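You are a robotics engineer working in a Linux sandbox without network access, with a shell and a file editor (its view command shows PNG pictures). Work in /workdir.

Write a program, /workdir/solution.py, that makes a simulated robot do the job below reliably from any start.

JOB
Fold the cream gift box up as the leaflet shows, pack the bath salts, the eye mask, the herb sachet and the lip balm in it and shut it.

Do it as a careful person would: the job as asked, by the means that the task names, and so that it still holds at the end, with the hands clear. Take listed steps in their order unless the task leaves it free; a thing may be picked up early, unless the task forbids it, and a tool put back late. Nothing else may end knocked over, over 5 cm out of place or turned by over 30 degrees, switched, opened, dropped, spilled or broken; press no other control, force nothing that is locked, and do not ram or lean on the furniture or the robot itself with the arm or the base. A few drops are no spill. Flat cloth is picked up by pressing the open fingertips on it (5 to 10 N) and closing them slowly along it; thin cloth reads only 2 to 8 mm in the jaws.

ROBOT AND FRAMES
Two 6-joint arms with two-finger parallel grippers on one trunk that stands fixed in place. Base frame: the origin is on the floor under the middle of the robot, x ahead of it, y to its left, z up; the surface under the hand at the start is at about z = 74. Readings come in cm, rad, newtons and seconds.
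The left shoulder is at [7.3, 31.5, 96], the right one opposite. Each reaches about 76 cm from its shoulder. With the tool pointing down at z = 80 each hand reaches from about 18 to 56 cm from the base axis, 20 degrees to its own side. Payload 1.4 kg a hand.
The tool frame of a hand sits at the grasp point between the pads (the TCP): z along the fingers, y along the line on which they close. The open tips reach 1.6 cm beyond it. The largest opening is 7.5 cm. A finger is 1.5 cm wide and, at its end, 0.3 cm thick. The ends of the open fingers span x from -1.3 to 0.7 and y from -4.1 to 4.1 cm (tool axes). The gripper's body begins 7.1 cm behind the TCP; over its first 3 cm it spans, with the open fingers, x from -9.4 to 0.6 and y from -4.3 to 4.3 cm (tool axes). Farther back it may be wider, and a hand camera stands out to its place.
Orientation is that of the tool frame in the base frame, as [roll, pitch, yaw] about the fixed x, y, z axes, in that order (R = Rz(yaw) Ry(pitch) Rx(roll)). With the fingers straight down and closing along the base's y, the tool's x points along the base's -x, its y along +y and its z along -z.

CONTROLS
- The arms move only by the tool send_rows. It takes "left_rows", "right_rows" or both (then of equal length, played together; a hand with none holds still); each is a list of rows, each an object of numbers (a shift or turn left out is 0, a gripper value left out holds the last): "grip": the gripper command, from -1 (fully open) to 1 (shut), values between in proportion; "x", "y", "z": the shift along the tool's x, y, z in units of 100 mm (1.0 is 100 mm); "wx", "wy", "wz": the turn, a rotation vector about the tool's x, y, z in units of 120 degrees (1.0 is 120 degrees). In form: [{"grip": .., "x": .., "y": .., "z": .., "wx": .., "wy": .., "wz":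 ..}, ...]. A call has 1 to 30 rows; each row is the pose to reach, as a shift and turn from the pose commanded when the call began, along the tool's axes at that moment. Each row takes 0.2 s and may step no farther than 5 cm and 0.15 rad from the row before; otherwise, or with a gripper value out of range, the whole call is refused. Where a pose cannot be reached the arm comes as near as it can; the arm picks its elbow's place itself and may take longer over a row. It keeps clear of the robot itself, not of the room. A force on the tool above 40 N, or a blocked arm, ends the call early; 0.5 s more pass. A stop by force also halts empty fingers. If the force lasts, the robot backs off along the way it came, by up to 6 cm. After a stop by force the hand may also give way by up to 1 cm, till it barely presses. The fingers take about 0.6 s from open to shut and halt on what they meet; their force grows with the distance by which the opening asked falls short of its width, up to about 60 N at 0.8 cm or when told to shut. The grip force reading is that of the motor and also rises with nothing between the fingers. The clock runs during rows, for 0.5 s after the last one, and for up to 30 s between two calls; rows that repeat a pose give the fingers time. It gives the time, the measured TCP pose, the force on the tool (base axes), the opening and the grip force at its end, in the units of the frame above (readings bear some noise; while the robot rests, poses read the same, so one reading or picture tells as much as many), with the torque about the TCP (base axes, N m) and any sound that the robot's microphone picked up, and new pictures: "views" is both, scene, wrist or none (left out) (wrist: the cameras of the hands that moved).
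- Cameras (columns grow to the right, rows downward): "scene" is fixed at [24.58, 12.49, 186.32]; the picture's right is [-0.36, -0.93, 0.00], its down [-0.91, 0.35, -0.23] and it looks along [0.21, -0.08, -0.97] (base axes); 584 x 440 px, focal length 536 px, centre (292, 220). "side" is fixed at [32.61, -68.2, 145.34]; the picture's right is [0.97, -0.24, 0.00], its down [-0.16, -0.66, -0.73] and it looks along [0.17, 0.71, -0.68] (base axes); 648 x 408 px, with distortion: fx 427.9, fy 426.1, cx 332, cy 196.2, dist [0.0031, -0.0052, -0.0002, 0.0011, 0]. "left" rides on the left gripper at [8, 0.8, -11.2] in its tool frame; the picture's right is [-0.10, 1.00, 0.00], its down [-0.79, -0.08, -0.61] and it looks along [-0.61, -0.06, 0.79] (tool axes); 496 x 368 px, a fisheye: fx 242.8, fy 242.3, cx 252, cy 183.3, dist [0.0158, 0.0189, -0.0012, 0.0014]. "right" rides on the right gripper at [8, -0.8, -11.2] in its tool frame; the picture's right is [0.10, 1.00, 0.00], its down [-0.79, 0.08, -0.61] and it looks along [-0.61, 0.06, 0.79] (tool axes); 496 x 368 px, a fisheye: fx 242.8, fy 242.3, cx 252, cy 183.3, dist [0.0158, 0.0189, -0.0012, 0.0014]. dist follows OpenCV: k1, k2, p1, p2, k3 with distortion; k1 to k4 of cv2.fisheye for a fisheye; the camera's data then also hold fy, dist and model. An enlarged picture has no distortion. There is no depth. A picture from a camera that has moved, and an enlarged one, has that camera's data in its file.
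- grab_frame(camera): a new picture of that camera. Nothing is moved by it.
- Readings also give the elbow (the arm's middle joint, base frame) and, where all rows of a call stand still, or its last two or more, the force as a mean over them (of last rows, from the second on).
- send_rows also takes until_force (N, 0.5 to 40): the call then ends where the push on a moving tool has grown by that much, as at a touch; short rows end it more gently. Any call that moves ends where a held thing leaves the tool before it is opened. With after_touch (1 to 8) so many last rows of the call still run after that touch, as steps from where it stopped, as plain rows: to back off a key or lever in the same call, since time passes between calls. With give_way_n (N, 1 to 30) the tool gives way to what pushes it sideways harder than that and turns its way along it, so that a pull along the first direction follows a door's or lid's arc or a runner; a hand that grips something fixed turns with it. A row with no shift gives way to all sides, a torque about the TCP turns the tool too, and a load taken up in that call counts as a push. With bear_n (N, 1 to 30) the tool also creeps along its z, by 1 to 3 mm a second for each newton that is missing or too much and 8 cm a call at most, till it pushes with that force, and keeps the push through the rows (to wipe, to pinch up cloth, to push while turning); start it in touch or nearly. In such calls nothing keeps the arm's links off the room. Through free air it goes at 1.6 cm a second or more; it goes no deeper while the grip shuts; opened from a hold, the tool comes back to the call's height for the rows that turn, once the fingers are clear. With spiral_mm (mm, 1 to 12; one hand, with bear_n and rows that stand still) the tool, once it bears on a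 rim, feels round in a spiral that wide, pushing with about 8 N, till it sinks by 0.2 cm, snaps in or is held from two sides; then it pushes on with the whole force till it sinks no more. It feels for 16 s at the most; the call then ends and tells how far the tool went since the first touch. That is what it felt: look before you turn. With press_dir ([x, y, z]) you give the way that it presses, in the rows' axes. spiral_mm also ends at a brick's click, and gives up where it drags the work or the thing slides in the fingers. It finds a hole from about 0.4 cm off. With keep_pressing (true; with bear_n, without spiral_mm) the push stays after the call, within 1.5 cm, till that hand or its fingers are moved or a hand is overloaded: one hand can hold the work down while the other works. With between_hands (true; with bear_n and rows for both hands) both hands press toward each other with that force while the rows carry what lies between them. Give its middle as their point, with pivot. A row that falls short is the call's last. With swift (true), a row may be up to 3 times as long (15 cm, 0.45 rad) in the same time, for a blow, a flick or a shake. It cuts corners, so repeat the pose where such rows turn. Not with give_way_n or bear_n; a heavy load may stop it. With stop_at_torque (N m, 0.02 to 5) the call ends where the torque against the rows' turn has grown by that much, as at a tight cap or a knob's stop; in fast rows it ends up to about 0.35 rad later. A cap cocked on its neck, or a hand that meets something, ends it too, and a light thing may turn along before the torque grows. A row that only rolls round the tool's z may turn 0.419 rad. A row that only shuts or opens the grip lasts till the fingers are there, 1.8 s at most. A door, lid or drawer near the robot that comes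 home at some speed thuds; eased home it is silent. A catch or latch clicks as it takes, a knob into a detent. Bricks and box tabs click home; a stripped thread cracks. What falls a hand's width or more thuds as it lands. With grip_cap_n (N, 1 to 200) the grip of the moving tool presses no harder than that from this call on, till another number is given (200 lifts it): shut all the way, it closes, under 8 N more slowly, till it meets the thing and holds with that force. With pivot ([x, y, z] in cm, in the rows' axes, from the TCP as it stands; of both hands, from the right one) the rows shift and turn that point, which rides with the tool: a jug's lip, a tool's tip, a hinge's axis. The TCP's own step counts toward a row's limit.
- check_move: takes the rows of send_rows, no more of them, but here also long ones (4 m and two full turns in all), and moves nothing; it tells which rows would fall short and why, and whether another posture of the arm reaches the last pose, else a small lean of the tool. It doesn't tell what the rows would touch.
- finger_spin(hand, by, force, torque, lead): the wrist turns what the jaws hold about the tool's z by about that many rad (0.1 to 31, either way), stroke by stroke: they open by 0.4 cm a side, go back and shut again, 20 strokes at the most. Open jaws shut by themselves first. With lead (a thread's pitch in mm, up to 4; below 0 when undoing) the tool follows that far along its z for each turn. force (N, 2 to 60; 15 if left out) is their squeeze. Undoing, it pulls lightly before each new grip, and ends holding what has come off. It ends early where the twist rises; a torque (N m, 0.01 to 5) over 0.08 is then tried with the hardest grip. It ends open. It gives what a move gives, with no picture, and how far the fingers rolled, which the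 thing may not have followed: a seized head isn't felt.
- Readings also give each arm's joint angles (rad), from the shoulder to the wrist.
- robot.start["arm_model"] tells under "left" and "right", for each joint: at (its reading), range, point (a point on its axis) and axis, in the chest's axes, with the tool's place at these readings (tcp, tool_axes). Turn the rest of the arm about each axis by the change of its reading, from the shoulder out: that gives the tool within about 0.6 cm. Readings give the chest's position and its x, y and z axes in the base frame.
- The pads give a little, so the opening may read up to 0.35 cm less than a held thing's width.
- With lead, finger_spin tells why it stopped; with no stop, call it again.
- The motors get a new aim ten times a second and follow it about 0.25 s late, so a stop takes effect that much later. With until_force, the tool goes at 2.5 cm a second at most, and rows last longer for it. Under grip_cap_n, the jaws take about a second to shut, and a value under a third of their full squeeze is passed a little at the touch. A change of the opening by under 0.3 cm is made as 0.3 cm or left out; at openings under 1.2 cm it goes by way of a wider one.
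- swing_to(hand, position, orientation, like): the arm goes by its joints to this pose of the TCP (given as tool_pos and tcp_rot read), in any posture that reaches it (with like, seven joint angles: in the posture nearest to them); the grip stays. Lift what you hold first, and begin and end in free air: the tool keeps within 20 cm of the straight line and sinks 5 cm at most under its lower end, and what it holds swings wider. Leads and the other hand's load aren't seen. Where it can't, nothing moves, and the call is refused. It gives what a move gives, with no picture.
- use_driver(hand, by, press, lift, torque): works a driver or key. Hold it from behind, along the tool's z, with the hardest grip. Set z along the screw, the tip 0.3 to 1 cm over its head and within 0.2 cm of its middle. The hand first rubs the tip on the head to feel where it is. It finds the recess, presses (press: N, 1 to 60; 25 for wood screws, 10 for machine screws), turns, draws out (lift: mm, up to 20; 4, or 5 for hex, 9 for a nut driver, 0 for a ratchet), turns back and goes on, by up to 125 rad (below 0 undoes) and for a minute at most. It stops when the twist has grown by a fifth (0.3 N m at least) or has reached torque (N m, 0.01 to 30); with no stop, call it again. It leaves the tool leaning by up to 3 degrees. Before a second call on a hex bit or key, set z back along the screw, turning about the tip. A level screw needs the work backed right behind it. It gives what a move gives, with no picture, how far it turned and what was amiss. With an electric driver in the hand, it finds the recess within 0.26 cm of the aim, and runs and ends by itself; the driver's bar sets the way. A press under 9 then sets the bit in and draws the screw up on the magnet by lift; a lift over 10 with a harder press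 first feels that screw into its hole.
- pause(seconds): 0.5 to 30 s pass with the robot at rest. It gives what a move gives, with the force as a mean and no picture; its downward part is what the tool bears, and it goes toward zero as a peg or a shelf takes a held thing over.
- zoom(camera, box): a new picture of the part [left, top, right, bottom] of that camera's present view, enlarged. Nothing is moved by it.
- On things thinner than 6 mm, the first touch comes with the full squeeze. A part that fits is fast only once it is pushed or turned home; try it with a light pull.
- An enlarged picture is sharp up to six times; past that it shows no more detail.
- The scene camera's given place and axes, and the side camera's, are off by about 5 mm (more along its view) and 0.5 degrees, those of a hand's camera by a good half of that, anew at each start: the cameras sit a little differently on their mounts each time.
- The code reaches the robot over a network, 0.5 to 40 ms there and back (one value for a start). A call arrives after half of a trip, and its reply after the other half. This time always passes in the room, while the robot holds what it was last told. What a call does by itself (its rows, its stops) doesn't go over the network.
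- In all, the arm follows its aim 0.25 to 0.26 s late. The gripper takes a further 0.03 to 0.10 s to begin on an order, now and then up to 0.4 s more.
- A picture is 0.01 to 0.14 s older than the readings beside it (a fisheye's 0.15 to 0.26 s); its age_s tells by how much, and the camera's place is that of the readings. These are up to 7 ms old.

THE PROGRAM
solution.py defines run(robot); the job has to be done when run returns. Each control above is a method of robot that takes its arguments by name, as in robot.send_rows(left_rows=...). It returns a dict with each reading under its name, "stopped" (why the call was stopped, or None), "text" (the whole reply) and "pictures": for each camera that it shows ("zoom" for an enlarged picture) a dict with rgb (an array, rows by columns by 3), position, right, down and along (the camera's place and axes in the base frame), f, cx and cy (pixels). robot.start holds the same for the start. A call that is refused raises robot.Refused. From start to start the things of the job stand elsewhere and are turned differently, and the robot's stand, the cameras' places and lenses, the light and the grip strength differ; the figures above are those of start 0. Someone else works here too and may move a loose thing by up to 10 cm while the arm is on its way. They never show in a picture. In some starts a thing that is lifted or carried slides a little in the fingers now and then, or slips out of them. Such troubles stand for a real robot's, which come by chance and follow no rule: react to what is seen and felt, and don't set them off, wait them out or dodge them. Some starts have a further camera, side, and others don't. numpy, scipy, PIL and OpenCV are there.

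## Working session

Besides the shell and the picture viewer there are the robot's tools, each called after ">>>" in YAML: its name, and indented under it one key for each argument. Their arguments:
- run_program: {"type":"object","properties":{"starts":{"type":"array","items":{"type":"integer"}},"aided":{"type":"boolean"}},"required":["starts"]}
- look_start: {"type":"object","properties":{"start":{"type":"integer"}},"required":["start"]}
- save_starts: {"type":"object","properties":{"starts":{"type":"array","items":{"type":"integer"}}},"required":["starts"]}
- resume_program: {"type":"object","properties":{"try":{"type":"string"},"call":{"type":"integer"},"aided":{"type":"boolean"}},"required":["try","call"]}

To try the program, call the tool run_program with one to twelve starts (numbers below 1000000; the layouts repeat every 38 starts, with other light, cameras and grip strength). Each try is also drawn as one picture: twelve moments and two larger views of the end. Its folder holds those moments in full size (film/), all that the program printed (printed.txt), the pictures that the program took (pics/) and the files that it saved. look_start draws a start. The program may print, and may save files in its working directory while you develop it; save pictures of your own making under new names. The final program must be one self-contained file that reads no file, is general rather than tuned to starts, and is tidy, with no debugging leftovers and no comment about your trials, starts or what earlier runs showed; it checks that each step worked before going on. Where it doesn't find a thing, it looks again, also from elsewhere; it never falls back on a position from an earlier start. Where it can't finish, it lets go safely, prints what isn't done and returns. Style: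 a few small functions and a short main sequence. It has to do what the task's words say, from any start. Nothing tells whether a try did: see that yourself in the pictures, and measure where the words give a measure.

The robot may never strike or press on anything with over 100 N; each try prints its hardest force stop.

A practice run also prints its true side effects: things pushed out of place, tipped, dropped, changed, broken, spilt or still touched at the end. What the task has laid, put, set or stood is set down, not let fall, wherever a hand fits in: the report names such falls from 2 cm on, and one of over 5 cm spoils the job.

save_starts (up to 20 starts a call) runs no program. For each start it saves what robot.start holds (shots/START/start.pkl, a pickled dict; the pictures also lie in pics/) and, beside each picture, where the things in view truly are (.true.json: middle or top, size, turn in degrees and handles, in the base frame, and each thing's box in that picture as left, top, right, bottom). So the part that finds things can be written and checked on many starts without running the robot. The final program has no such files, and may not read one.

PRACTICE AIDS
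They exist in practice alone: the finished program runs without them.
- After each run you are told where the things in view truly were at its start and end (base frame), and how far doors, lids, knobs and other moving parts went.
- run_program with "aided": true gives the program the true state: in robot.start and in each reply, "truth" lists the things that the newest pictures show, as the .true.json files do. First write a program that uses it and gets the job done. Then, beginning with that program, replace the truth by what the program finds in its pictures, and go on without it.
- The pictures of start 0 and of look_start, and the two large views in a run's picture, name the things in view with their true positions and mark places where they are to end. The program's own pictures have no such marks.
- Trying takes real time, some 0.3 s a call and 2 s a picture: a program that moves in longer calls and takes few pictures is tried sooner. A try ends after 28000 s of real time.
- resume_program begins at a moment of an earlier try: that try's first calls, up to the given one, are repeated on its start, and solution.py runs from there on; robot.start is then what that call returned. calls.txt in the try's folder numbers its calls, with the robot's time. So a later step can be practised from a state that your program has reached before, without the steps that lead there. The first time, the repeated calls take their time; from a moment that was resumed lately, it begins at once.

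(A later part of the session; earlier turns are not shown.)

```bash
cd /workdir && cat tools/n.py && cat src/place.py && python3 tools/n.py 103 406 730 910 | cut -c1-230 | head -120
```

```text
"""n.py RUN START FROM TO : compact notes between calls"""
import sys,re,glob
d=glob.glob('/workdir/runs/%03d_start%s'%(int(sys.argv[1]),sys.argv[2]))[0]; a,b=map(int,sys.argv[3:5]); n=0
for l in open(d+'/notes.txt'):
    m=re.match(r' +(?:locate|look|gift|!! text|!!)? *(\d+) ',l) or re.match(r'== \S+ (\d+)',l)
    if m: n=int(m[1])
    if a<=n<=b and (len(sys.argv)<6 or re.search(sys.argv[5],l)):
        l=re.sub(r'-?\d+\.\d\d+',lambda m:'%.1f'%float(m[0]),l) if 'locate' not in l else l
        l=re.sub(r'\[ +','[',re.sub(r' +\]',']',re.sub(r' +',' ',l.strip()))); l=re.sub(r'(\d)\.(?=[ \]])',r'\1',l); print(re.sub(r'\b0\.(\d)',r'.\1',l).replace('lack ','').replace(' F ',' ')[:190])


# ---------------------------------------------------------------- putting the box where the hands have room

EASY = 4.0          # a plan that costs less is good enough
DRAG_FORCE = 8.0


class NoRoom(Trouble):
    pass


@contextmanager
def supposing(work, place):
    """Lets the box stand elsewhere, in thought."""
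    index, real = work.belief.index["box"], work.belief["box"]
    work.belief.x[index] = place
    yield
    work.belief.x[index] = real


def clearance(work, points, place):
    """The least by which the card is clear of things and of the trunk, and its middle behind the table's edge."""
    points = carry(placed(place), points)
    return min(gap_between(np.pad(points, ((0, 0), (0, 1))), work.things) - 1.5, points[:, 0].min() - TRUNK_FRONT - 1.5,
               points[:, 0].mean() - work.edge - 3, place[0] - work.edge - 4)


def walls_up(work):
    return [name for name in SIDES if work.belief.angles[name] > 60]


def free_places(work, liked):
    """Places to which the box can be slid, those near the one liked or its mirror image first. A flat blank keeps its turn."""
    here, points, places = work.belief["box"], work.card(), []
    for x, y, yaw in (liked, (liked[0], -liked[1], 180 - liked[2])):
        more = 3 * (1 - np.cos(here[3] - np.radians(yaw))) if walls_up(work) else 5 * (y > 0)
        turns = np.radians(yaw + np.arange(-45, 46, 15)) if walls_up(work) else here[3:]
        for ahead, aside, turned in product(max(-3, work.edge + 4.2 - x) + np.arange(0, 19, 3), range(-24, 13, 4), turns):
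            cost = more + np.hypot(ahead, aside / 2) + 8 * (1 - np.cos(turned - np.radians(yaw))) ** 0.5
            places.append((cost, x + ahead, y + aside, here[2], here[3] + (turned - here[3] + np.pi) % (2 * np.pi) - np.pi))
    least = min(clearance(work, points, here) - 0.3, 0)
    return (place for place in np.array(sorted(places))[:, 1:] if clearance(work, points, place) > 0
            and all(clearance(work, points, on_way) > least for on_way in np.linspace(here, place, 12)))


def holds(work):
    """Ways to take hold of the box, with their cost: jaws on a side wall, or else a finger on the floor."""
    now = work.belief.angles
    if walls_up(work):
        return [(abs(spot) / 20 + (slant / 30) ** 2, wall_hold(name, 86, spot, slant, camera))
                for name, spot, slant, camera in product(walls_up(work), WALL_SPOTS, (0, -20, 20), (1, -1))]
    return [((tilt / 50) ** 2 + np.hypot(*spot) / 30, Step(rigid(lean(way, tilt, way + camera), [*spot, CARD]), 0.0, now, -np.eye(3), DRAG_FORCE))
            for spot, way, tilt, camera in product(((0, 0), (0, -5), (0, 5), (5, 0)), range(0, 360, 45), (8, 25), (0, 90, -90))]


def slide(work, place):
    """Slides the box towards a place, as far as one hand can with one hold."""
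    here, gripped = work.belief["box"], bool(walls_up(work))

    def cost(option, budget):
        arm, step, part = option
        total = 0.0
        for at in np.linspace(here + part * (place - here), here, 4):
            with supposing(work, at):
                total = max(total, stroke_cost(work, arm, [step, drawn_back(step)], PANELS)[0])
            if total > min(budget, UNFIT):
                return np.inf
        return total

    best, _ = cheapest([(so_far + 6 * (1 - part), (arm, step, part)) for so_far, step in holds(work)
                        for arm in work.arms for part in (1.0, 0.6, 0.3)], cost)
    if not best:
        raise Trouble("no hand can move the box")
    arm, step, part = best
    park(work, arm.partner)
    travel(work, arm, work.belief.box @ drawn_back(step).pose, 3.5 * gripped)
    aim(work, arm)
    here = work.belief["box"]
    arm.move(work.belief.box @ step.pose, pace=1.0)
    push = np.zeros(3) if gripped else DRAG_FORCE * (0.5 * unit((place - here)[:3] * [1, 1, 0]) - UP)
    arm.grip(0, hold=1) if gripped else arm.press(push * UP)
    held, start = inverse(work.belief.box) @ arm.goal, arm.pose
    arm.follow([arm.wanted] * 2, push=push)
    arm.move(*[placed(at) @ held for at in np.linspace(here, here + part * (place - here), 9)[1:]], pace=1.2, push=push, hold=2)
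    end = arm.goal[:3, 3] + start[:3, 3] - carry(work.belief.box, held[:3, 3])
    for _ in range(2):
        arm.shift(np.clip(end - arm.pose[:3, 3], -1.5, 1.5) * [1, 1, 0], pace=0.5, push=push)
    box = arm.pose @ inverse(start) @ work.belief.box
    turned = rotvec(box[:3, :3] @ work.belief.box[:3, :3].T)[2] * gripped
    work.belief.assume("box", [*box[:2, 3], here[2], here[3] + turned], [1.0, 1.0, 0.05, 0.06])
    arm.grip(3.0, hold=1) if gripped else arm.follow([arm.wanted] * 3)
    arm.move(arm.goal @ rigid(np.eye(3), -4 * UP), pace=1.5)
    look(work, arm)
    return part == 1


def bring(work, place):
    let_go(work)
    for attempt in range(5):
        if slide(work, place):
            return
    raise Trouble("the box doesn't get to its place")


def with_room(work, liked, plan):
    """plan() gives a cost and what is to be done; if that is too awkward where the box stands, the box is moved first."""
    for attempt in range(4):
        cost, *found = plan()
        if cost < EASY * (1 + attempt) and cost < UNFIT:
            return found
        let_go(work)
        lowest, best = min(cost - 1, UNFIT), None
        for k, place in enumerate(islice(free_places(work, liked), 200)):
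            with supposing(work, place):
                lowest, best = min((lowest, best), (plan()[0], place), key=lambda pair: pair[0])
            if lowest < min(0.75 * EASY + k / 15, UNFIT) or k >= 60 and lowest < UNFIT:
                break
        if best is not None:
            bring(work, best)
        elif cost < UNFIT:
            return plan()[1:]
        else:
            break
    raise NoRoom("the hands find no room for it")
locate 734 [.2, .3, .69, .55] moved 3.6 left [2.4 .9 -.09] off 4.0 2.7 .3 s+=77(81) b=28(7) f=94(40) flap=59(66) top=77(47) inner=102(72) wing-=122(0) bE-=73(77) s-=87(82)
gift 734 lip balm left [.9 .6] [1.7 .5 .2 -1.6]
room lip balm .3 [-5.0 -2.5 2.0] true [-5.0 -5.8 1.8] 90
room lip balm .3 [-5.0 -2.5 2.0] true [-5.0 -5.8 1.8] 90
== pack 734 t=1258
== real 1781 cpu 153 [47.7 -6.6 133.3] off 4.0 2.7 .3 s+=77(81) b=28(7) f=94(40) flap=59(66) top=77(47) inner=102(72) wing-=122(0) bE-=73(77) s-=87(82) | bE+=86 s+=81 wing+=88 b=7 fE+=91 lid
plan 2.9 at [37 -10 180.0] right (2, 12, 1) pin (2, 12, 1) .5s
locate 737 [.69, .62] moved .2 left [-.22 -.61 .17] off 3.9 2.6 .4 s+=77(81) b=28(7) f=94(40) flap=59(66) top=77(47) inner=102(72) wing-=122(0) bE-=73(77) s-=87(82)
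locate 747 [.55, .5, .56, .5] moved 1.5 left [.76 .34 -.2] off 1.4 4.1 -.2 b=26(7) f=94(40) flap=59(66) top=77(46) inner=102(71) wing-=123(0) bE-=73(77) s-=87(81)
locate 747 [.58, .5, .45, .57] moved .1 left [-.09 -.02 -.04] off 1.4 4.1 -.3 b=25(7) f=94(40) flap=-17(66) top=77(46) inner=102(71) wing-=124(0) bE-=73(77) s-=87(81)
look 747 expected | off 1.4 4.1 -.3 b=25(7) f=94(40) flap=-17(66) top=77(46) inner=102(71) wing-=124(0) bE-=73(77) s-=87(81)
slid True [37 -10 74 180.0] [38.2 -9.6 74.0 178.7]
plan 11.3 at [38.2 -9.6 178.7] right (2, 12, 1) pin (0, 24, 1) .5s
plan 9.0 at [37 -10 180.0] right (2, 12, 1) pin (-2, 24, 1) .5s
plan 11.6 at [40 -10 180.0] right (2, 12, 1) pin (-2, 24, 1) .5s
plan 2.5 at [37 -6 180.0] right (0, 12, 1) pin (0, 24, 1) .5s
locate 750 [.58, .5, .43, .55] moved .1 left [-.29 -.48 .06] off 1.4 4.0 -.2 b=25(7) f=94(40) flap=-17(66) top=77(46) inner=102(71) wing-=124(0) bE-=73(77) s-=87(81)
!! 752 heard thud, thud, thud
!! text 752 ['heard: thud, thud, thud']
locate 760 [.0, .0, .73, .0] moved 15.3 left [-13.38 -3.18 0] off -19.5 20.3 -178.0 b=25(7) f=94(40) flap=-17(66) top=77(46) inner=102(71) wing-=124(0) bE-=73(77) s-=87(81)
look 760 expected | off -19.5 20.3 -178.0 b=25(7) f=94(40) flap=-17(66) top=77(46) inner=102(71) wing-=124(0) bE-=73(77) s-=87(81)
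slid True [37 -6 74.0 180.0] [24.3 -9.9 74 190.0]
plan 3.7 at [37 -10 180.0] right (0, 12, 1) pin (-2, 24, 1) .5s
plan 5.1 at [40 -10 180.0] right (2, 12, 1) pin (0, 24, 1) .5s
plan 4.6 at [37 -14 180.0] right (2, 24, 1) pin (2, 24, 1) .6s
plan 1.6 at [37 -6 180.0] right (0, 12, 1) pin (0, 12, 1) .2s
locate 764 [.83, .22, .85, .13] moved .6 right [.06 .5 .02] off -19.5 20.9 -178.3 b=25(7) f=94(40) flap=-17(66) top=77(46) inner=102(71) wing-=124(0) bE-=73(77) s-=87(81)
locate 774 [.0, .0, .8, .29] moved 15.3 right [-12.67 .15 .02] off -19.5 20.5 -178.0 b=24(7) f=94(40) flap=-17(66) top=77(46) inner=102(71) wing-=125(0) bE-=73(77) s-=87(81)
look 774 expected | off -19.5 20.5 -178.0 b=24(7) f=94(40) flap=-17(66) top=77(46) inner=102(71) wing-=125(0) bE-=73(77) s-=87(81)
slid True [37 -6 74 180.0] [24.3 -9.7 74 190.0]
plan 3.5 at [37 -10 180.0] right (0, 12, 1) pin (-2, 24, 1) .6s
plan 5.2 at [40 -10 180.0] right (2, 12, 1) pin (-2, 24, 1) .6s
plan 4.6 at [37 -14 180.0] right (2, 24, 1) pin (2, 24, 1) .7s
plan 1.6 at [37 -6 180.0] right (0, 12, 1) pin (0, 12, 1) .2s
locate 777 [.85, .12, .84, .11] moved .8 right [.82 .42 -.21] off -19.2 21.0 -179.3 b=24(7) f=94(40) flap=-17(66) top=77(46) inner=102(71) wing-=125(0) bE-=73(77) s-=87(81)
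locate 787 [.0, .0, .81, .47] moved 16.1 right [-13.04 -4 0] off -19.1 16.8 -179.6 b=23(7) lid=20(25) f=94(40) flap=-17(66) top=77(46) inner=102(71) wing-=125(0) bE-=73(77) s-=87(81)
look 787 expected | off -19.1 16.8 -179.6 b=23(7) lid=20(25) f=94(40) flap=-17(66) top=77(46) inner=102(71) wing-=125(0) bE-=73(77) s-=87(81)
slid True [37 -6 74 180.0] [24.7 -13.4 74 188.4]
Taking it up again: the hands find no room for it
locate 789 [.7] moved .6 off -19.0 17.2 179.7 b=23(7) lid=19(25) f=94(40) flap=-17(66) top=77(46) inner=102(71) wing-=125(0) bE-=73(77) s-=88(81)
locate 792 [.73, .0, .73, .0] moved .3 right [.09 .27 -0] off -19.0 17.5 179.4 b=23(7) lid=18(25) f=94(40) flap=-17(66) top=77(46) inner=102(71) wing-=125(0) bE-=73(77) s-=88(81)
locate 792 [.8, .0, .9, .01] moved .4 right [.19 .1 -0] off -18.8 17.6 178.5 b=85(7) lid=18(25) f=94(40) flap=-17(66) top=77(46) inner=102(71) wing-=125(0) bE-=72(77) s-=88(81)
locate 794 [.89, .0, .32, .06] moved .8 right [-.85 .38 -0] off -18.6 17.9 176.5 b=85(7) lid=17(25) f=94(40) flap=-17(66) top=77(46) inner=102(71) wing-=125(0) bE-=72(77) s-=88(81)
locate 794 [.92, .03, .96, .04] moved .5 right [-.88 .01 .33] off -18.5 17.7 175.0 b=100(7) lid=-3(25) f=94(40) flap=-19(66) top=77(46) inner=102(71) wing-=148(0) bE-=72(77) s-=87(81)
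look 794 expected | off -18.5 17.7 175.0 b=100(7) lid=-3(25) f=94(40) flap=-19(66) top=77(46) inner=102(71) wing-=148(0) bE-=72(77) s-=87(81)
plan 2.4 at [37 -6 180.0] right (0, 12, 1) pin (0, 24, 1) .4s
locate 797 [.93, .66] moved .7 right [.23 -.03 -.02] off -18.3 18.0 173.3 b=99(7) lid=-3(25) f=93(40) flap=-19(66) top=77(46) inner=102(71) wing-=148(0) bE-=72(77)
locate 807 [.0, .0, .97, .42] moved 22.5 right [-11.48 -19.47 -.02] off -18.2 4.9 171.8 b=99(7) lid=-3(25) f=94(40) flap=-19(66) top=77(46) inner=102(71) wing-=148(0) bE-=72(77)
look 807 expected | off -18.2 4.9 171.8 b=99(7) lid=-3(25) f=94(40) flap=-19(66) top=77(46) inner=102(71) wing-=148(0) bE-=72(77)
slid True [37 -6 74.0 180.0] [25.6 -25.3 74 179.8]
plan 2.4 at [37 -6 180.0] right (0, 12, 1) pin (0, 24, 1) .4s
locate 810 [.85, .73] moved .3 right [.09 -.03 -0] off -18.2 4.7 172.5 b=99(7) lid=-3(25) f=93(40) flap=-19(66) top=77(46) inner=102(71) wing-=148(0) bE-=72(77)
locate 820 [.0, .0, .64, .66] moved 17.2 right [-11.45 -12.84 0] off -18.2 11.6 171.8 b=99(7) lid=-3(25) f=93(40) flap=-19(66) top=77(46) inner=102(71) wing-=148(0) bE-=72(77)
look 820 expected | off -18.2 11.6 171.8 b=99(7) lid=-3(25) f=93(40) flap=-19(66) top=77(46) inner=102(71) wing-=148(0) bE-=72(77)
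slid True [37 -6 74 180.0] [25.6 -18.6 74 179.8]
plan 2.4 at [37 -6 180.0] right (0, 12, 1) pin (0, 24, 1) .4s
locate 823 [.53, .76, .96, .0] moved .5 right [-.02 -.35 .01] off -18.2 11.3 172.2 b=99(7) lid=-3(25) f=93(40) flap=-19(66) top=77(46) inner=102(71) wing-=148(0) bE-=72(77)
locate 833 [.0, .0, .9, .73] moved 19.1 right [-11.45 -15.35 -0] off -18.2 8.9 171.9 b=99(7) lid=-3(25) f=93(40) flap=-19(66) top=77(46) inner=102(71) wing-=148(0) bE-=71(77)
look 833 expected | off -18.2 8.9 171.9 b=99(7) lid=-3(25) f=93(40) flap=-19(66) top=77(46) inner=102(71) wing-=148(0) bE-=71(77)
slid True [37 -6 74 180.0] [25.6 -21.4 74 179.9]
plan 2.4 at [37 -6 180.0] right (0, 12, 1) pin (0, 24, 1) .4s
locate 836 [.93, .7] moved .4 right [.09 -.13 -.05] off -18.2 8.6 172.4 b=99(7) lid=-3(25) f=93(40) flap=-19(66) top=77(46) inner=102(71) wing-=148(0) bE-=71(77)
locate 846 [.0, .0, .66, .62] moved 17.6 right [-11.47 -13.32 0] off -18.2 11.3 171.8 b=99(7) lid=-3(25) f=93(40) flap=-19(66) top=77(46) inner=102(71) wing-=148(0) bE-=71(77)
look 846 expected | off -18.2 11.3 171.8 b=99(7) lid=-3(25) f=93(40) flap=-19(66) top=77(46) inner=102(71) wing-=148(0) bE-=71(77)
slid True [37 -6 74 180.0] [25.6 -18.9 74 179.8]
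Taking it up again: the hands find no room for it
locate 848 [.71] moved .1 off -18.2 11.3 172.3 b=99(7) lid=-3(25) f=93(40) flap=-19(66) top=77(46) inner=102(71) wing-=148(0) bE-=71(77)
locate 848 [.77] moved 1.0 off -18.2 10.3 172.0 b=99(7) lid=-3(25) f=93(40) flap=-19(66) top=77(46) inner=102(71) wing-=148(0) bE-=-1(77)
locate 852 [.71, .0, .56, .05] moved .1 right [0 -.04 0] off -18.2 10.3 172.1 b=99(7) lid=-3(25) f=93(40) flap=-19(66) top=77(46) inner=102(71) wing-=148(0) bE-=-0(77)
locate 852 [.88, .0, .95, .06] moved .3 right [.06 -.21 0] off -18.2 10.1 172.4 b=99(7) lid=-3(25) f=93(40) flap=-19(66) top=77(46) inner=102(71) wing-=148(0) bE-=68(77)
locate 854 [.87, .0, .45, .05] moved .1 right [-.03 -.03 0] off -18.2 10.0 172.3 b=99(7) lid=-3(25) f=93(40) flap=-19(66) top=77(46) inner=102(71) wing-=148(0) bE-=68(77)
look 854 expected | off -18.2 10.0 172.3 b=99(7) lid=-3(25) f=93(40) flap=-19(66) top=77(46) inner=102(71) wing-=148(0) bE-=68(77)
plan 2.6 at [37 -10 165.0] right (0, 0, 1) pin (2, 24, 1) .4s
locate 857 [.94, .75] moved .3 right [-0 -.17 -0] off -18.2 9.8 172.6 b=99(7) lid=-3(25) f=93(40) flap=-19(66) top=77(46) inner=102(71) wing-=148(0) bE-=68(77)
locate 867 [.0, .0, .62, .84] moved 21.9 right [-10.82 17.05 -.02] off -18.3 34.9 172.2 b=99(7) lid=-3(25) f=93(40) flap=-19(66) top=77(46) inner=102(71) wing-=148(0) bE-=68(77)
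look 867 expected | off -18.3 34.9 172.2 b=99(7) lid=-3(25) f=93(40) flap=-19(66) top=77(46) inner=102(71) wing-=148(0) bE-=68(77)
slid True [37 -10 74 165.0] [25.5 4.7 74 180.2]
plan 2.6 at [37 -10 165.0] right (0, 0, 1) pin (2, 24, 1) .4s
locate 870 [.85, .59] moved .1 right [-.02 .11 -.02] off -18.4 35.0 172.3 b=99(7) lid=-3(25) f=93(40) flap=-19(66) top=77(46) inner=102(71) wing-=148(0) bE-=68(77)
locate 880 [.0, .0, .47, .75] moved 21.8 right [-10.76 17.09 -.04] off -18.3 34.7 172.3 b=99(7) lid=-3(25) f=93(40) flap=-19(66) top=77(46) inner=102(71) wing-=148(0) bE-=68(77)
look 880 expected | off -18.3 34.7 172.3 b=99(7) lid=-3(25) f=93(40) flap=-19(66) top=77(46) inner=102(71) wing-=148(0) bE-=68(77)
slid True [37 -10 74 165.0] [25.5 4.5 74 180.3]
plan 2.6 at [37 -10 165.0] right (0, 0, 1) pin (2, 24, 1) .4s
locate 883 [.84, .72] moved .2 right [.1 .23 -.08] off -18.3 34.9 172.2 b=99(7) lid=-3(25) f=93(40) flap=-19(66) top=77(46) inner=102(71) wing-=148(0) bE-=68(77) s-=85(81)
locate 893 [.0, .0, .44, .81] moved 19.3 right [-10.78 13.43 -.02] off -18.3 31.0 172.9 b=99(7) lid=-3(25) f=93(40) flap=-19(66) top=77(46) inner=102(71) wing-=148(0) bE-=68(77) s-=85(81)
look 893 expected | off -18.3 31.0 172.9 b=99(7) lid=-3(25) f=93(40) flap=-19(66) top=77(46) inner=102(71) wing-=148(0) bE-=68(77) s-=85(81)
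slid True [37 -10 74 165.0] [25.5 .8 74 180.9]
plan 2.6 at [37 -10 165.0] right (0, 0, 1) pin (2, 24, 1) .4s
locate 896 [.0, .85, .96, .61] moved 13.1 right [.01 -12.91 -.13] off -18.2 17.9 173.0 b=99(7) lid=-3(25) f=93(40) flap=-19(66) top=77(46) inner=102(71) wing-=148(0) bE-=68(77) s-=85(81)
Taking it up again: the box has been moved
locate 901 [.92] moved .1 off -18.3 17.9 173.2 b=99(7) lid=-3(25) f=93(40) flap=-19(66) top=77(46) inner=102(71) wing-=148(0) bE-=68(77) s-=85(81)
locate 904 [.9, .02, .44, .05] moved .2 right [-.05 -.16 .09] off -18.3 17.8 173.4 b=99(7) lid=-4(25) f=93(40) flap=-20(66) top=77(46) inner=102(71) wing-=148(0) bE-=68(77) s-=85(81)
locate 904 [.78, .0, .29, .0] moved .3 right [.14 .01 -.02] off -18.4 17.7 174.2 b=96(7) lid=137(25) f=93(40) flap=-20(66) top=77(46) inner=102(71) wing-=113(0) bE-=68(77) s-=85(81)
locate 906 [.79, .0, .48, .0] moved .1 right [.13 .05 -0] off -18.4 17.8 174.5 b=95(7) lid=137(25) f=93(40) flap=-20(66) top=77(46) inner=102(71) wing-=113(0) bE-=68(77) s-=85(81)
locate 906 [.83, .0, .81, .0] moved .0 right [-.04 .02 -.01] off -18.4 17.8 174.4 b=93(7) lid=137(25) f=-13(40) flap=-19(66) top=77(46) inner=102(71) wing-=113(0) bE-=68(77) s-=85(81)
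look 906 expected | off -18.4 17.8 174.4 b=93(7) lid=137(25) f=-13(40) flap=-19(66) top=77(46) inner=102(71) wing-=113(0) bE-=68(77) s-=85(81)
== shut 906 t=1533
== real 2087 cpu 205 [25.4 -12.4 182.4] off -18.4 17.8 174.4 b=93(7) lid=137(25) f=-13(40) flap=-19(66) top=77(46) inner=102(71) wing-=113(0) bE-=68(77) s-=85(81) | bE+=86 s+=80 wing+=88 b=7
== home 906 t=1533
== real 2087 cpu 205 [25.4 -12.4 182.4] off -18.4 17.8 174.4 b=93(7) lid=137(25) f=-13(40) flap=-19(66) top=77(46) inner=102(71) wing-=113(0) bE-=68(77) s-=85(81) | bE+=86 s+=80 wing+=88 b=7
```

```bash
cd /workdir && python3 tools/n.py 103 406 376 734 'locate|look|slid|==|gift|room|in hand|!!' | cut -c1-170 | head -120
```

```text
locate 381 [.9, .99] moved .2 right [.18 -.43 -.23] off .7 .3 -.1 fE+=98(89)
locate 394 [.89, .96] moved .4 right [.2 -.34 .15] off .7 .3 .4 fE+=98(89)
locate 394 [.89, .9] moved .0 right [-.02 .04 -.02] off .8 .4 .4 fE+=98(89) f=49(42) inner=45(56)
locate 396 [.9, .97] moved .0 right [.01 -.04 .01] off .8 .3 .5 fE+=98(89)
locate 396 [.9, .97] moved .0 right [.01 .05 0] off .8 .4 .5 fE+=98(89)
look 396 expected f=42 top=2 inner=51 | off .8 .4 .5 fE+=98(89) f=45(42) top=2(1) inner=52(56)
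locate 399 [.98, .93] moved .1 right [-.21 .26 .11] off .8 .4 .4 fE+=98(89)
locate 406 [.98, .9] moved .1 left [-.15 -.11 -.02] off .8 .4 .5 fE+=98(89)
!! 435 heard click, click
!! text 435 ['heard: click, click']
locate 439 [.98, .97] moved .2 left [-.07 .04 -.18] off .7 .3 .4 top=77(82) inner=102(97)
look 439 expected | off .7 .3 .4 top=77(82) inner=102(97)
== front 439 t=730
== real 1060 cpu 73 [37.6 -11.4 204.4] off .7 .3 .4 top=77(82) inner=102(97) | bE+=86 s+=89 fE+=90 f=90 top=82 inner=97 bE-=77 fE-=90 s-=89
locate 446 [.93, .9] moved .2 right [-.28 -.56 .27] off .8 .2 .4 top=77(82) inner=102(97)
locate 456 [.96, .98] moved .4 right [.07 -.57 -.02] off .9 .2 -.1 top=77(82) inner=102(97)
look 456 expected | off .9 .2 -.1 top=77(82) inner=102(97)
slid True [37 -8 74.0 175.0] [37.1 -8.2 74.0 174.9]
locate 459 [.97, .82] moved .1 right [-.36 .15 .08] off .9 .2 -.1 top=77(82) inner=102(97)
locate 465 [.97, .88] moved .2 left [.17 -.24 -.33] off .8 .3 .1 top=77(82) inner=102(97)
locate 481 [.97, .89] moved .6 left [-0 -.7 -.53] off .8 .3 .2 top=77(72) inner=102(107)
locate 481 [.97, .94] moved .1 left [-.01 -.08 -.01] off .8 .3 .2 s+=95(90) top=77(72) inner=102(107)
locate 483 [.96, .95] moved .0 left [.04 .06 -.03] off .8 .3 .2 top=77(72) inner=102(107)
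locate 483 [.97, .95] moved .0 left [0 .01 -.02] off .8 .3 .2 top=77(72) inner=102(107)
look 483 expected s+=88 b=12 | off .8 .3 .2 s+=93(90) b=6(9) top=77(72) inner=102(107)
locate 486 [.97, .82] moved .1 right [-.44 .19 .05] off .8 .4 .2 top=77(72) inner=102(107)
locate 492 [.93, .13, .93, .14] moved .4 left [.12 -.53 -.26] off .7 .1 .5 top=77(72) inner=102(107)
locate 506 [.75, .86] moved 1.4 left [1.14 .26 -.37] off .9 .2 .2 s+=93(83) f=91(52) top=77(43) inner=102(70)
locate 506 [.75, .85] moved .2 left [.12 .05 -.01] off 1.0 .3 -.1 f=91(52) top=77(43) inner=102(70)
locate 508 [.7, .84] moved .0 left [.05 .04 -0] off 1.0 .3 -.1 s+=93(83) f=92(52) top=77(43) inner=102(70) s-=89(83)
locate 508 [.67, .84] moved .0 left [.02 .01 -0] off 1.1 .3 -.1 f=92(52) top=77(43) inner=102(70) s-=90(83)
look 508 expected s+=93 b=12 | off 1.1 .3 -.1 s+=84(83) b=12(14) f=92(52) top=77(43) inner=102(70) s-=90(83)
locate 512 [.95, .62] moved .1 left [-.03 .05 .19] off 1.0 .3 -.0 f=92(52) top=77(43) inner=102(70) bE-=73(77) fE-=90(86) s-=90(83)
locate 518 [.95, .87] moved .1 right [-.34 .34 .05] off 1.1 .3 -.1 f=92(52) top=77(43) inner=102(70) bE-=72(77) fE-=90(86) s-=90(83)
locate 533 [.86, .98] moved .3 right [-.07 -.22 .04] off 1.2 .2 -1.6 f=93(52) top=77(43) inner=102(68) bE-=72(78) s-=89(81)
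locate 533 [.82, .89] moved .1 right [.13 .04 -.04] off 1.2 .2 -1.4 b=31(36) lid=36(29) f=93(52) top=77(43) inner=102(68) bE-=72(78) s-=89(81)
locate 535 [.87, .98] moved .1 right [-.14 -.05 .01] off 1.2 .1 -1.5 f=93(52) top=77(43) inner=102(68) bE-=73(78) s-=89(81)
locate 535 [.86, .98] moved .0 right [.07 .01 0] off 1.2 .1 -1.4 f=94(52) top=77(43) inner=102(68) bE-=73(78) s-=89(81)
look 535 expected b=44 lid=31 flap=10 | off 1.2 .1 -1.4 b=36(36) lid=30(29) f=94(52) flap=7(8) top=77(43) inner=102(68) bE-=73(78) s-=89(81)
== back 535 t=908
== real 1306 cpu 103 [37.5 -8.8 170.6] off 1.2 .1 -1.4 f=94(52) top=77(43) inner=102(68) bE-=73(78) s-=89(81) | bE+=86 s+=81 b=36 fE+=86 lid=29 f=52 flap=8 top=43 inner=6
locate 538 [.85, .64] moved .1 right [.01 -.39 .3] off 1.3 .2 -1.5 f=94(52) top=77(43) inner=102(68) bE-=73(78) s-=89(81)
!! 539 right hand out of reach, approached as far as the arm can row 1 (row 1: the arm would meet the robot's body; short by .5 cm and .0 rad)
locate 550 [.88, .96] moved .5 right [-.38 -.17 .04] off 1.2 .1 -.9 wing+=82(89) f=94(52) top=77(43) inner=102(68) bE-=73(78) s-=89(82)
locate 550 [.87, .95] moved .0 right [-.01 -.03 -.01] off 1.2 .1 -1.0 f=94(52) top=77(43) inner=102(68) bE-=73(78) s-=89(82)
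locate 552 [.86, .95] moved .0 right [.03 -.01 -0] off 1.2 .1 -.9 wing+=82(89) f=94(51) top=77(43) inner=102(68) bE-=73(78) s-=89(82)
locate 552 [.87, .95] moved .0 right [-.02 -.01 0] off 1.2 .1 -.9 f=94(51) top=77(43) inner=102(68) bE-=73(78) s-=89(82)
look 552 expected b=36 lid=30 wing+=82 | off 1.2 .1 -.9 wing+=88(89) b=34(32) lid=26(28) f=94(51) flap=6(7) top=77(43) inner=102(68) bE-=73(78) s-=89(82)
locate 558 [.64, .45, .64, .45] moved .0 right [0 -.12 -.01] off 1.2 .1 -1.0 f=94(51) top=77(43) inner=102(68) s-=89(81)
locate 568 [.7, .59, .69, .59] moved 2.7 right [.82 2.45 -.03] off 3.6 2.1 .0 fE+=91(86) f=94(51) top=77(43) inner=102(68) fE-=91(86) s-=90(81)
locate 568 [.65, .7] moved .1 right [-.12 -.07 -.05] off 3.5 2.2 -.2 s+=71(81) f=94(51) top=77(43) inner=102(68) wing-=86(0) fE-=90(86) s-=90(81)
look 568 expected | off 3.5 2.2 -.2 s+=71(81) f=94(51) top=77(43) inner=102(68) wing-=86(0) fE-=90(86) s-=90(81)
slid True [42 -9 74.0 140.0] [44.2 -7.4 74.0 139.9]
locate 572 [.55, .19, .53, .24] moved .8 left [-.44 .4 .64] off 3.7 2.4 .2 s+=71(80) fE+=90(86) f=94(45) top=77(43) inner=102(69) wing-=86(0) fE-=90(81) s-=90(81)
locate 578 [.74, .62] moved .7 right [.24 .79 -.05] off 3.9 2.5 .8 s+=72(80) fE+=91(86) f=94(44) top=77(44) inner=102(69) wing-=85(0) fE-=90(80) s-=90(81)
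locate 588 [.74, .81] moved .1 right [.09 .33 -.28] off 4.0 2.5 .6 s+=72(80) fE+=91(86) lid=21(27) f=94(44) flap=0(7) top=77(44) inner=102(69) wing-=81(0) bE-=73(77) fE-=
locate 588 [.73, .67] moved .2 right [-.18 .03 -.01] off 4.0 2.6 .1 s+=72(80) b=11(31) fE+=91(86) lid=38(27) f=94(44) top=77(44) inner=102(69) wing-=81(0) bE-=73(77) fE-=
locate 590 [.65, .68] moved .2 right [.53 .06 .01] off 4.0 2.6 .8 s+=73(80) b=38(32) fE+=91(86) f=94(44) flap=0(7) top=77(44) inner=102(69) wing-=83(0) bE-=73(77) fE-=91(
locate 590 [.63, .65, .52, .55] moved .2 right [-.39 -.01 0] off 4.0 2.6 .3 s+=73(80) b=20(32) fE+=91(86) f=94(44) flap=3(7) top=77(44) inner=102(69) wing-=81(0) bE-=73(7
look 590 expected b=34 lid=26 wing-=82 | off 4.0 2.6 .3 s+=73(80) b=20(32) fE+=91(86) lid=24(27) f=94(44) flap=3(7) top=77(44) inner=102(69) wing-=81(0) bE-=73(77) fE-=91
locate 593 [.64, .2, .49, .13] moved .1 right [-.16 -.1 .36] off 4.0 2.6 .6 s+=73(80) b=20(31) fE+=91(86) f=94(44) flap=3(7) top=77(44) inner=102(69) wing-=81(0) bE-=73(7
locate 604 [.64, .7] moved .0 right [-.05 -.02 .06] off 4.0 2.6 .7 s+=73(80) b=23(28) fE+=91(86) lid=30(42) f=94(44) flap=51(67) top=77(44) inner=102(69) wing-=81(0) bE-=
locate 604 [.63, .86] moved .2 right [-.3 .09 .04] off 4.0 2.7 -.0 s+=72(80) b=-32(28) fE+=91(86) lid=76(42) f=94(44) flap=58(67) top=77(44) inner=102(69) wing-=121(0) bE
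locate 606 [.6, .75] moved .1 right [-.17 .01 -0] off 3.9 2.7 -.2 s+=72(80) fE+=91(86) f=94(44) flap=61(67) top=77(44) inner=102(69) wing-=122(0) bE-=73(77) fE-=91(80) s-
locate 606 [.65, .77] moved .1 right [.12 .02 -.02] off 3.9 2.8 .0 s+=73(80) b=28(11) fE+=91(86) lid=23(42) f=94(44) flap=59(67) top=77(44) inner=102(69) wing-=122(0) bE-
look 606 expected b=18 lid=27 flap=59 | off 3.9 2.8 .0 s+=73(80) b=28(11) fE+=91(86) lid=23(42) f=94(44) flap=59(67) top=77(44) inner=102(69) wing-=122(0) bE-=73(77) fE-=
== lid 606 t=1066
== real 1560 cpu 141 [45.1 -6.2 139.1] off 3.9 2.8 .0 s+=73(80) b=28(11) fE+=91(86) lid=23(42) f=94(44) flap=59(67) top=77(44) inner=102(69) wing-=122(0) bE-=73(77) fE-=9
== check 606 t=1066
== real 1561 cpu 141 [45.1 -6.2 139.1] off 3.9 2.8 .0 s+=73(80) b=28(11) fE+=91(86) lid=23(42) f=94(44) flap=59(67) top=77(44) inner=102(69) wing-=122(0) bE-=73(77) fE-=9
gift 611 bath salts left [.6 .8] [-.1 1.8 -.8 .9]
gift 613 bath salts left [.6 .8] [-.3 1.8 -.8 .3]
locate 627 [.69, .54, .69, .54] moved .2 left [-.37 -.21 .76] off 3.8 2.8 .5 s+=73(80) b=28(11) fE+=91(86) f=94(44) flap=59(66) top=77(44) inner=102(69) wing-=122(0) bE-=
in hand bath salts seen [-.2 -.1 -.3] [.5 -.1 -.8] planned [-.2 -.1 -.7] [.5 -.1 -.9] true [.4 1.1 .4] 1
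locate 641 [.71, .58, .68, .57] moved .3 left [.34 .3 -.27] off 3.7 2.8 .5 s+=73(80) b=28(10) fE+=91(86) f=94(44) flap=59(66) top=77(44) inner=102(69) wing-=122(0) bE-=73
gift 641 bath salts left [.7 .8] [1.2 .5 -.1 .5]
room bath salts 1.4 [-3.8 3.8 1.3] true [-4.2 .4 1.3] 0
room bath salts 1.4 [-3.8 3.8 1.3] true [-4.2 .4 1.3] 0
gift 643 eye mask left [.8 .8] [.1 1.7 -.5 .9]
gift 645 eye mask left [.7 .8] [-.2 1.7 -.5 .5]
locate 657 [.67, .5, .67, .5] moved .1 left [-.71 -.06 .8] off 3.7 2.8 .5 s+=74(80) b=28(10) fE+=91(86) f=94(44) flap=59(66) top=77(44) inner=102(69) wing-=122(0) bE-=73(
in hand eye mask seen [-.5 0 -.7] [.3 -0 -1.0] planned [-.3 0 -.6] [.3 -0 -1.0] true [.1 1.1 .1] 12
locate 671 [.59, .48, .58, .47] moved .2 left [-.29 .33 -.04] off 3.6 3.0 .6 s+=75(81) b=28(6) f=94(40) flap=59(66) top=77(46) inner=102(71) wing-=122(0) bE-=73(77) fE-=9
gift 671 eye mask left [-.1 .1] None
gift 673 eye mask scene [-0 .5] None
gift 675 eye mask left [.1 .5] None
gift 677 eye mask left [.1 .1] None
gift 679 eye mask left [.1 .4] None
gift 681 eye mask right [.8 .8] [1.4 .5 -1.2 -4.5]
room eye mask .8 [3.9 -2.1 1.3] true [3.9 -5.4 2.4] 90
room eye mask .8 [3.9 -2.1 1.3] true [3.9 -5.4 2.4] 90
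gift 684 herb sachet left [.7 .8] [-0 1.5 -.1 1.1]
gift 686 herb sachet left [.7 .8] [-.1 1.5 -.3 .8]
locate 697 [.68, .52, .68, .5] moved .1 left [-.17 -.4 .41] off 3.6 3.0 .6 s+=75(81) b=28(6) f=94(40) flap=59(66) top=77(46) inner=102(71) wing-=122(0) bE-=73(77) fE-=91(
in hand herb sachet seen [-.5 0 -.6] [.3 -0 -1.0] planned [-.3 0 -.6] [.3 -0 -1.0] true [.2 .9 -.3] 12
locate 708 [.68, .58, .68, .59] moved .2 left [0 -.09 -.21] off 3.7 3.0 .2 s+=77(81) b=28(7) f=94(40) flap=59(66) top=77(46) inner=102(71) wing-=122(0) bE-=73(77) fE-=91(
gift 708 herb sachet left [.7 .6] [1.2 .2 -.0 .8]
room herb sachet 1.2 [4.0 4.0 1.2] true [3.9 .4 1.2] 0
room herb sachet 1.2 [4.0 4.0 1.2] true [3.9 .4 1.2] 0
gift 710 lip balm left [1.0 .8] [-.3 1.2 -.1 1.3]
locate 720 [.68, .55, .68, .55] moved .1 left [-.19 .11 .45] off 3.7 3.0 .1 s+=77(81) b=28(7) f=94(40) flap=59(66) top=77(46) inner=102(71) wing-=122(0) bE-=73(77) fE-=91
in hand lip balm seen [-.2 0 -.7] [.5 -0 -.9] planned [-.2 0 -.7] [.5 -0 -.9] true [-.2 1.1 -.1] 12
locate 734 [.2, .3, .69, .55] moved 3.6 left [2.4 .9 -.09] off 4.0 2.7 .3 s+=77(81) b=28(7) f=94(40) flap=59(66) top=77(47) inner=102(72) wing-=122(0) bE-=73(77) s-=87(82
gift 734 lip balm left [.9 .6] [1.7 .5 .2 -1.6]
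room lip balm .3 [-5.0 -2.5 2.0] true [-5.0 -5.8 1.8] 90
room lip balm .3 [-5.0 -2.5 2.0] true [-5.0 -5.8 1.8] 90
== pack 734 t=1258
== real 1781 cpu 153 [47.7 -6.6 133.3] off 4.0 2.7 .3 s+=77(81) b=28(7) f=94(40) flap=59(66) top=77(47) inner=102(72) wing-=122(0) bE-=73(77) s-=87(82) | bE+=86 s+=81 win
```

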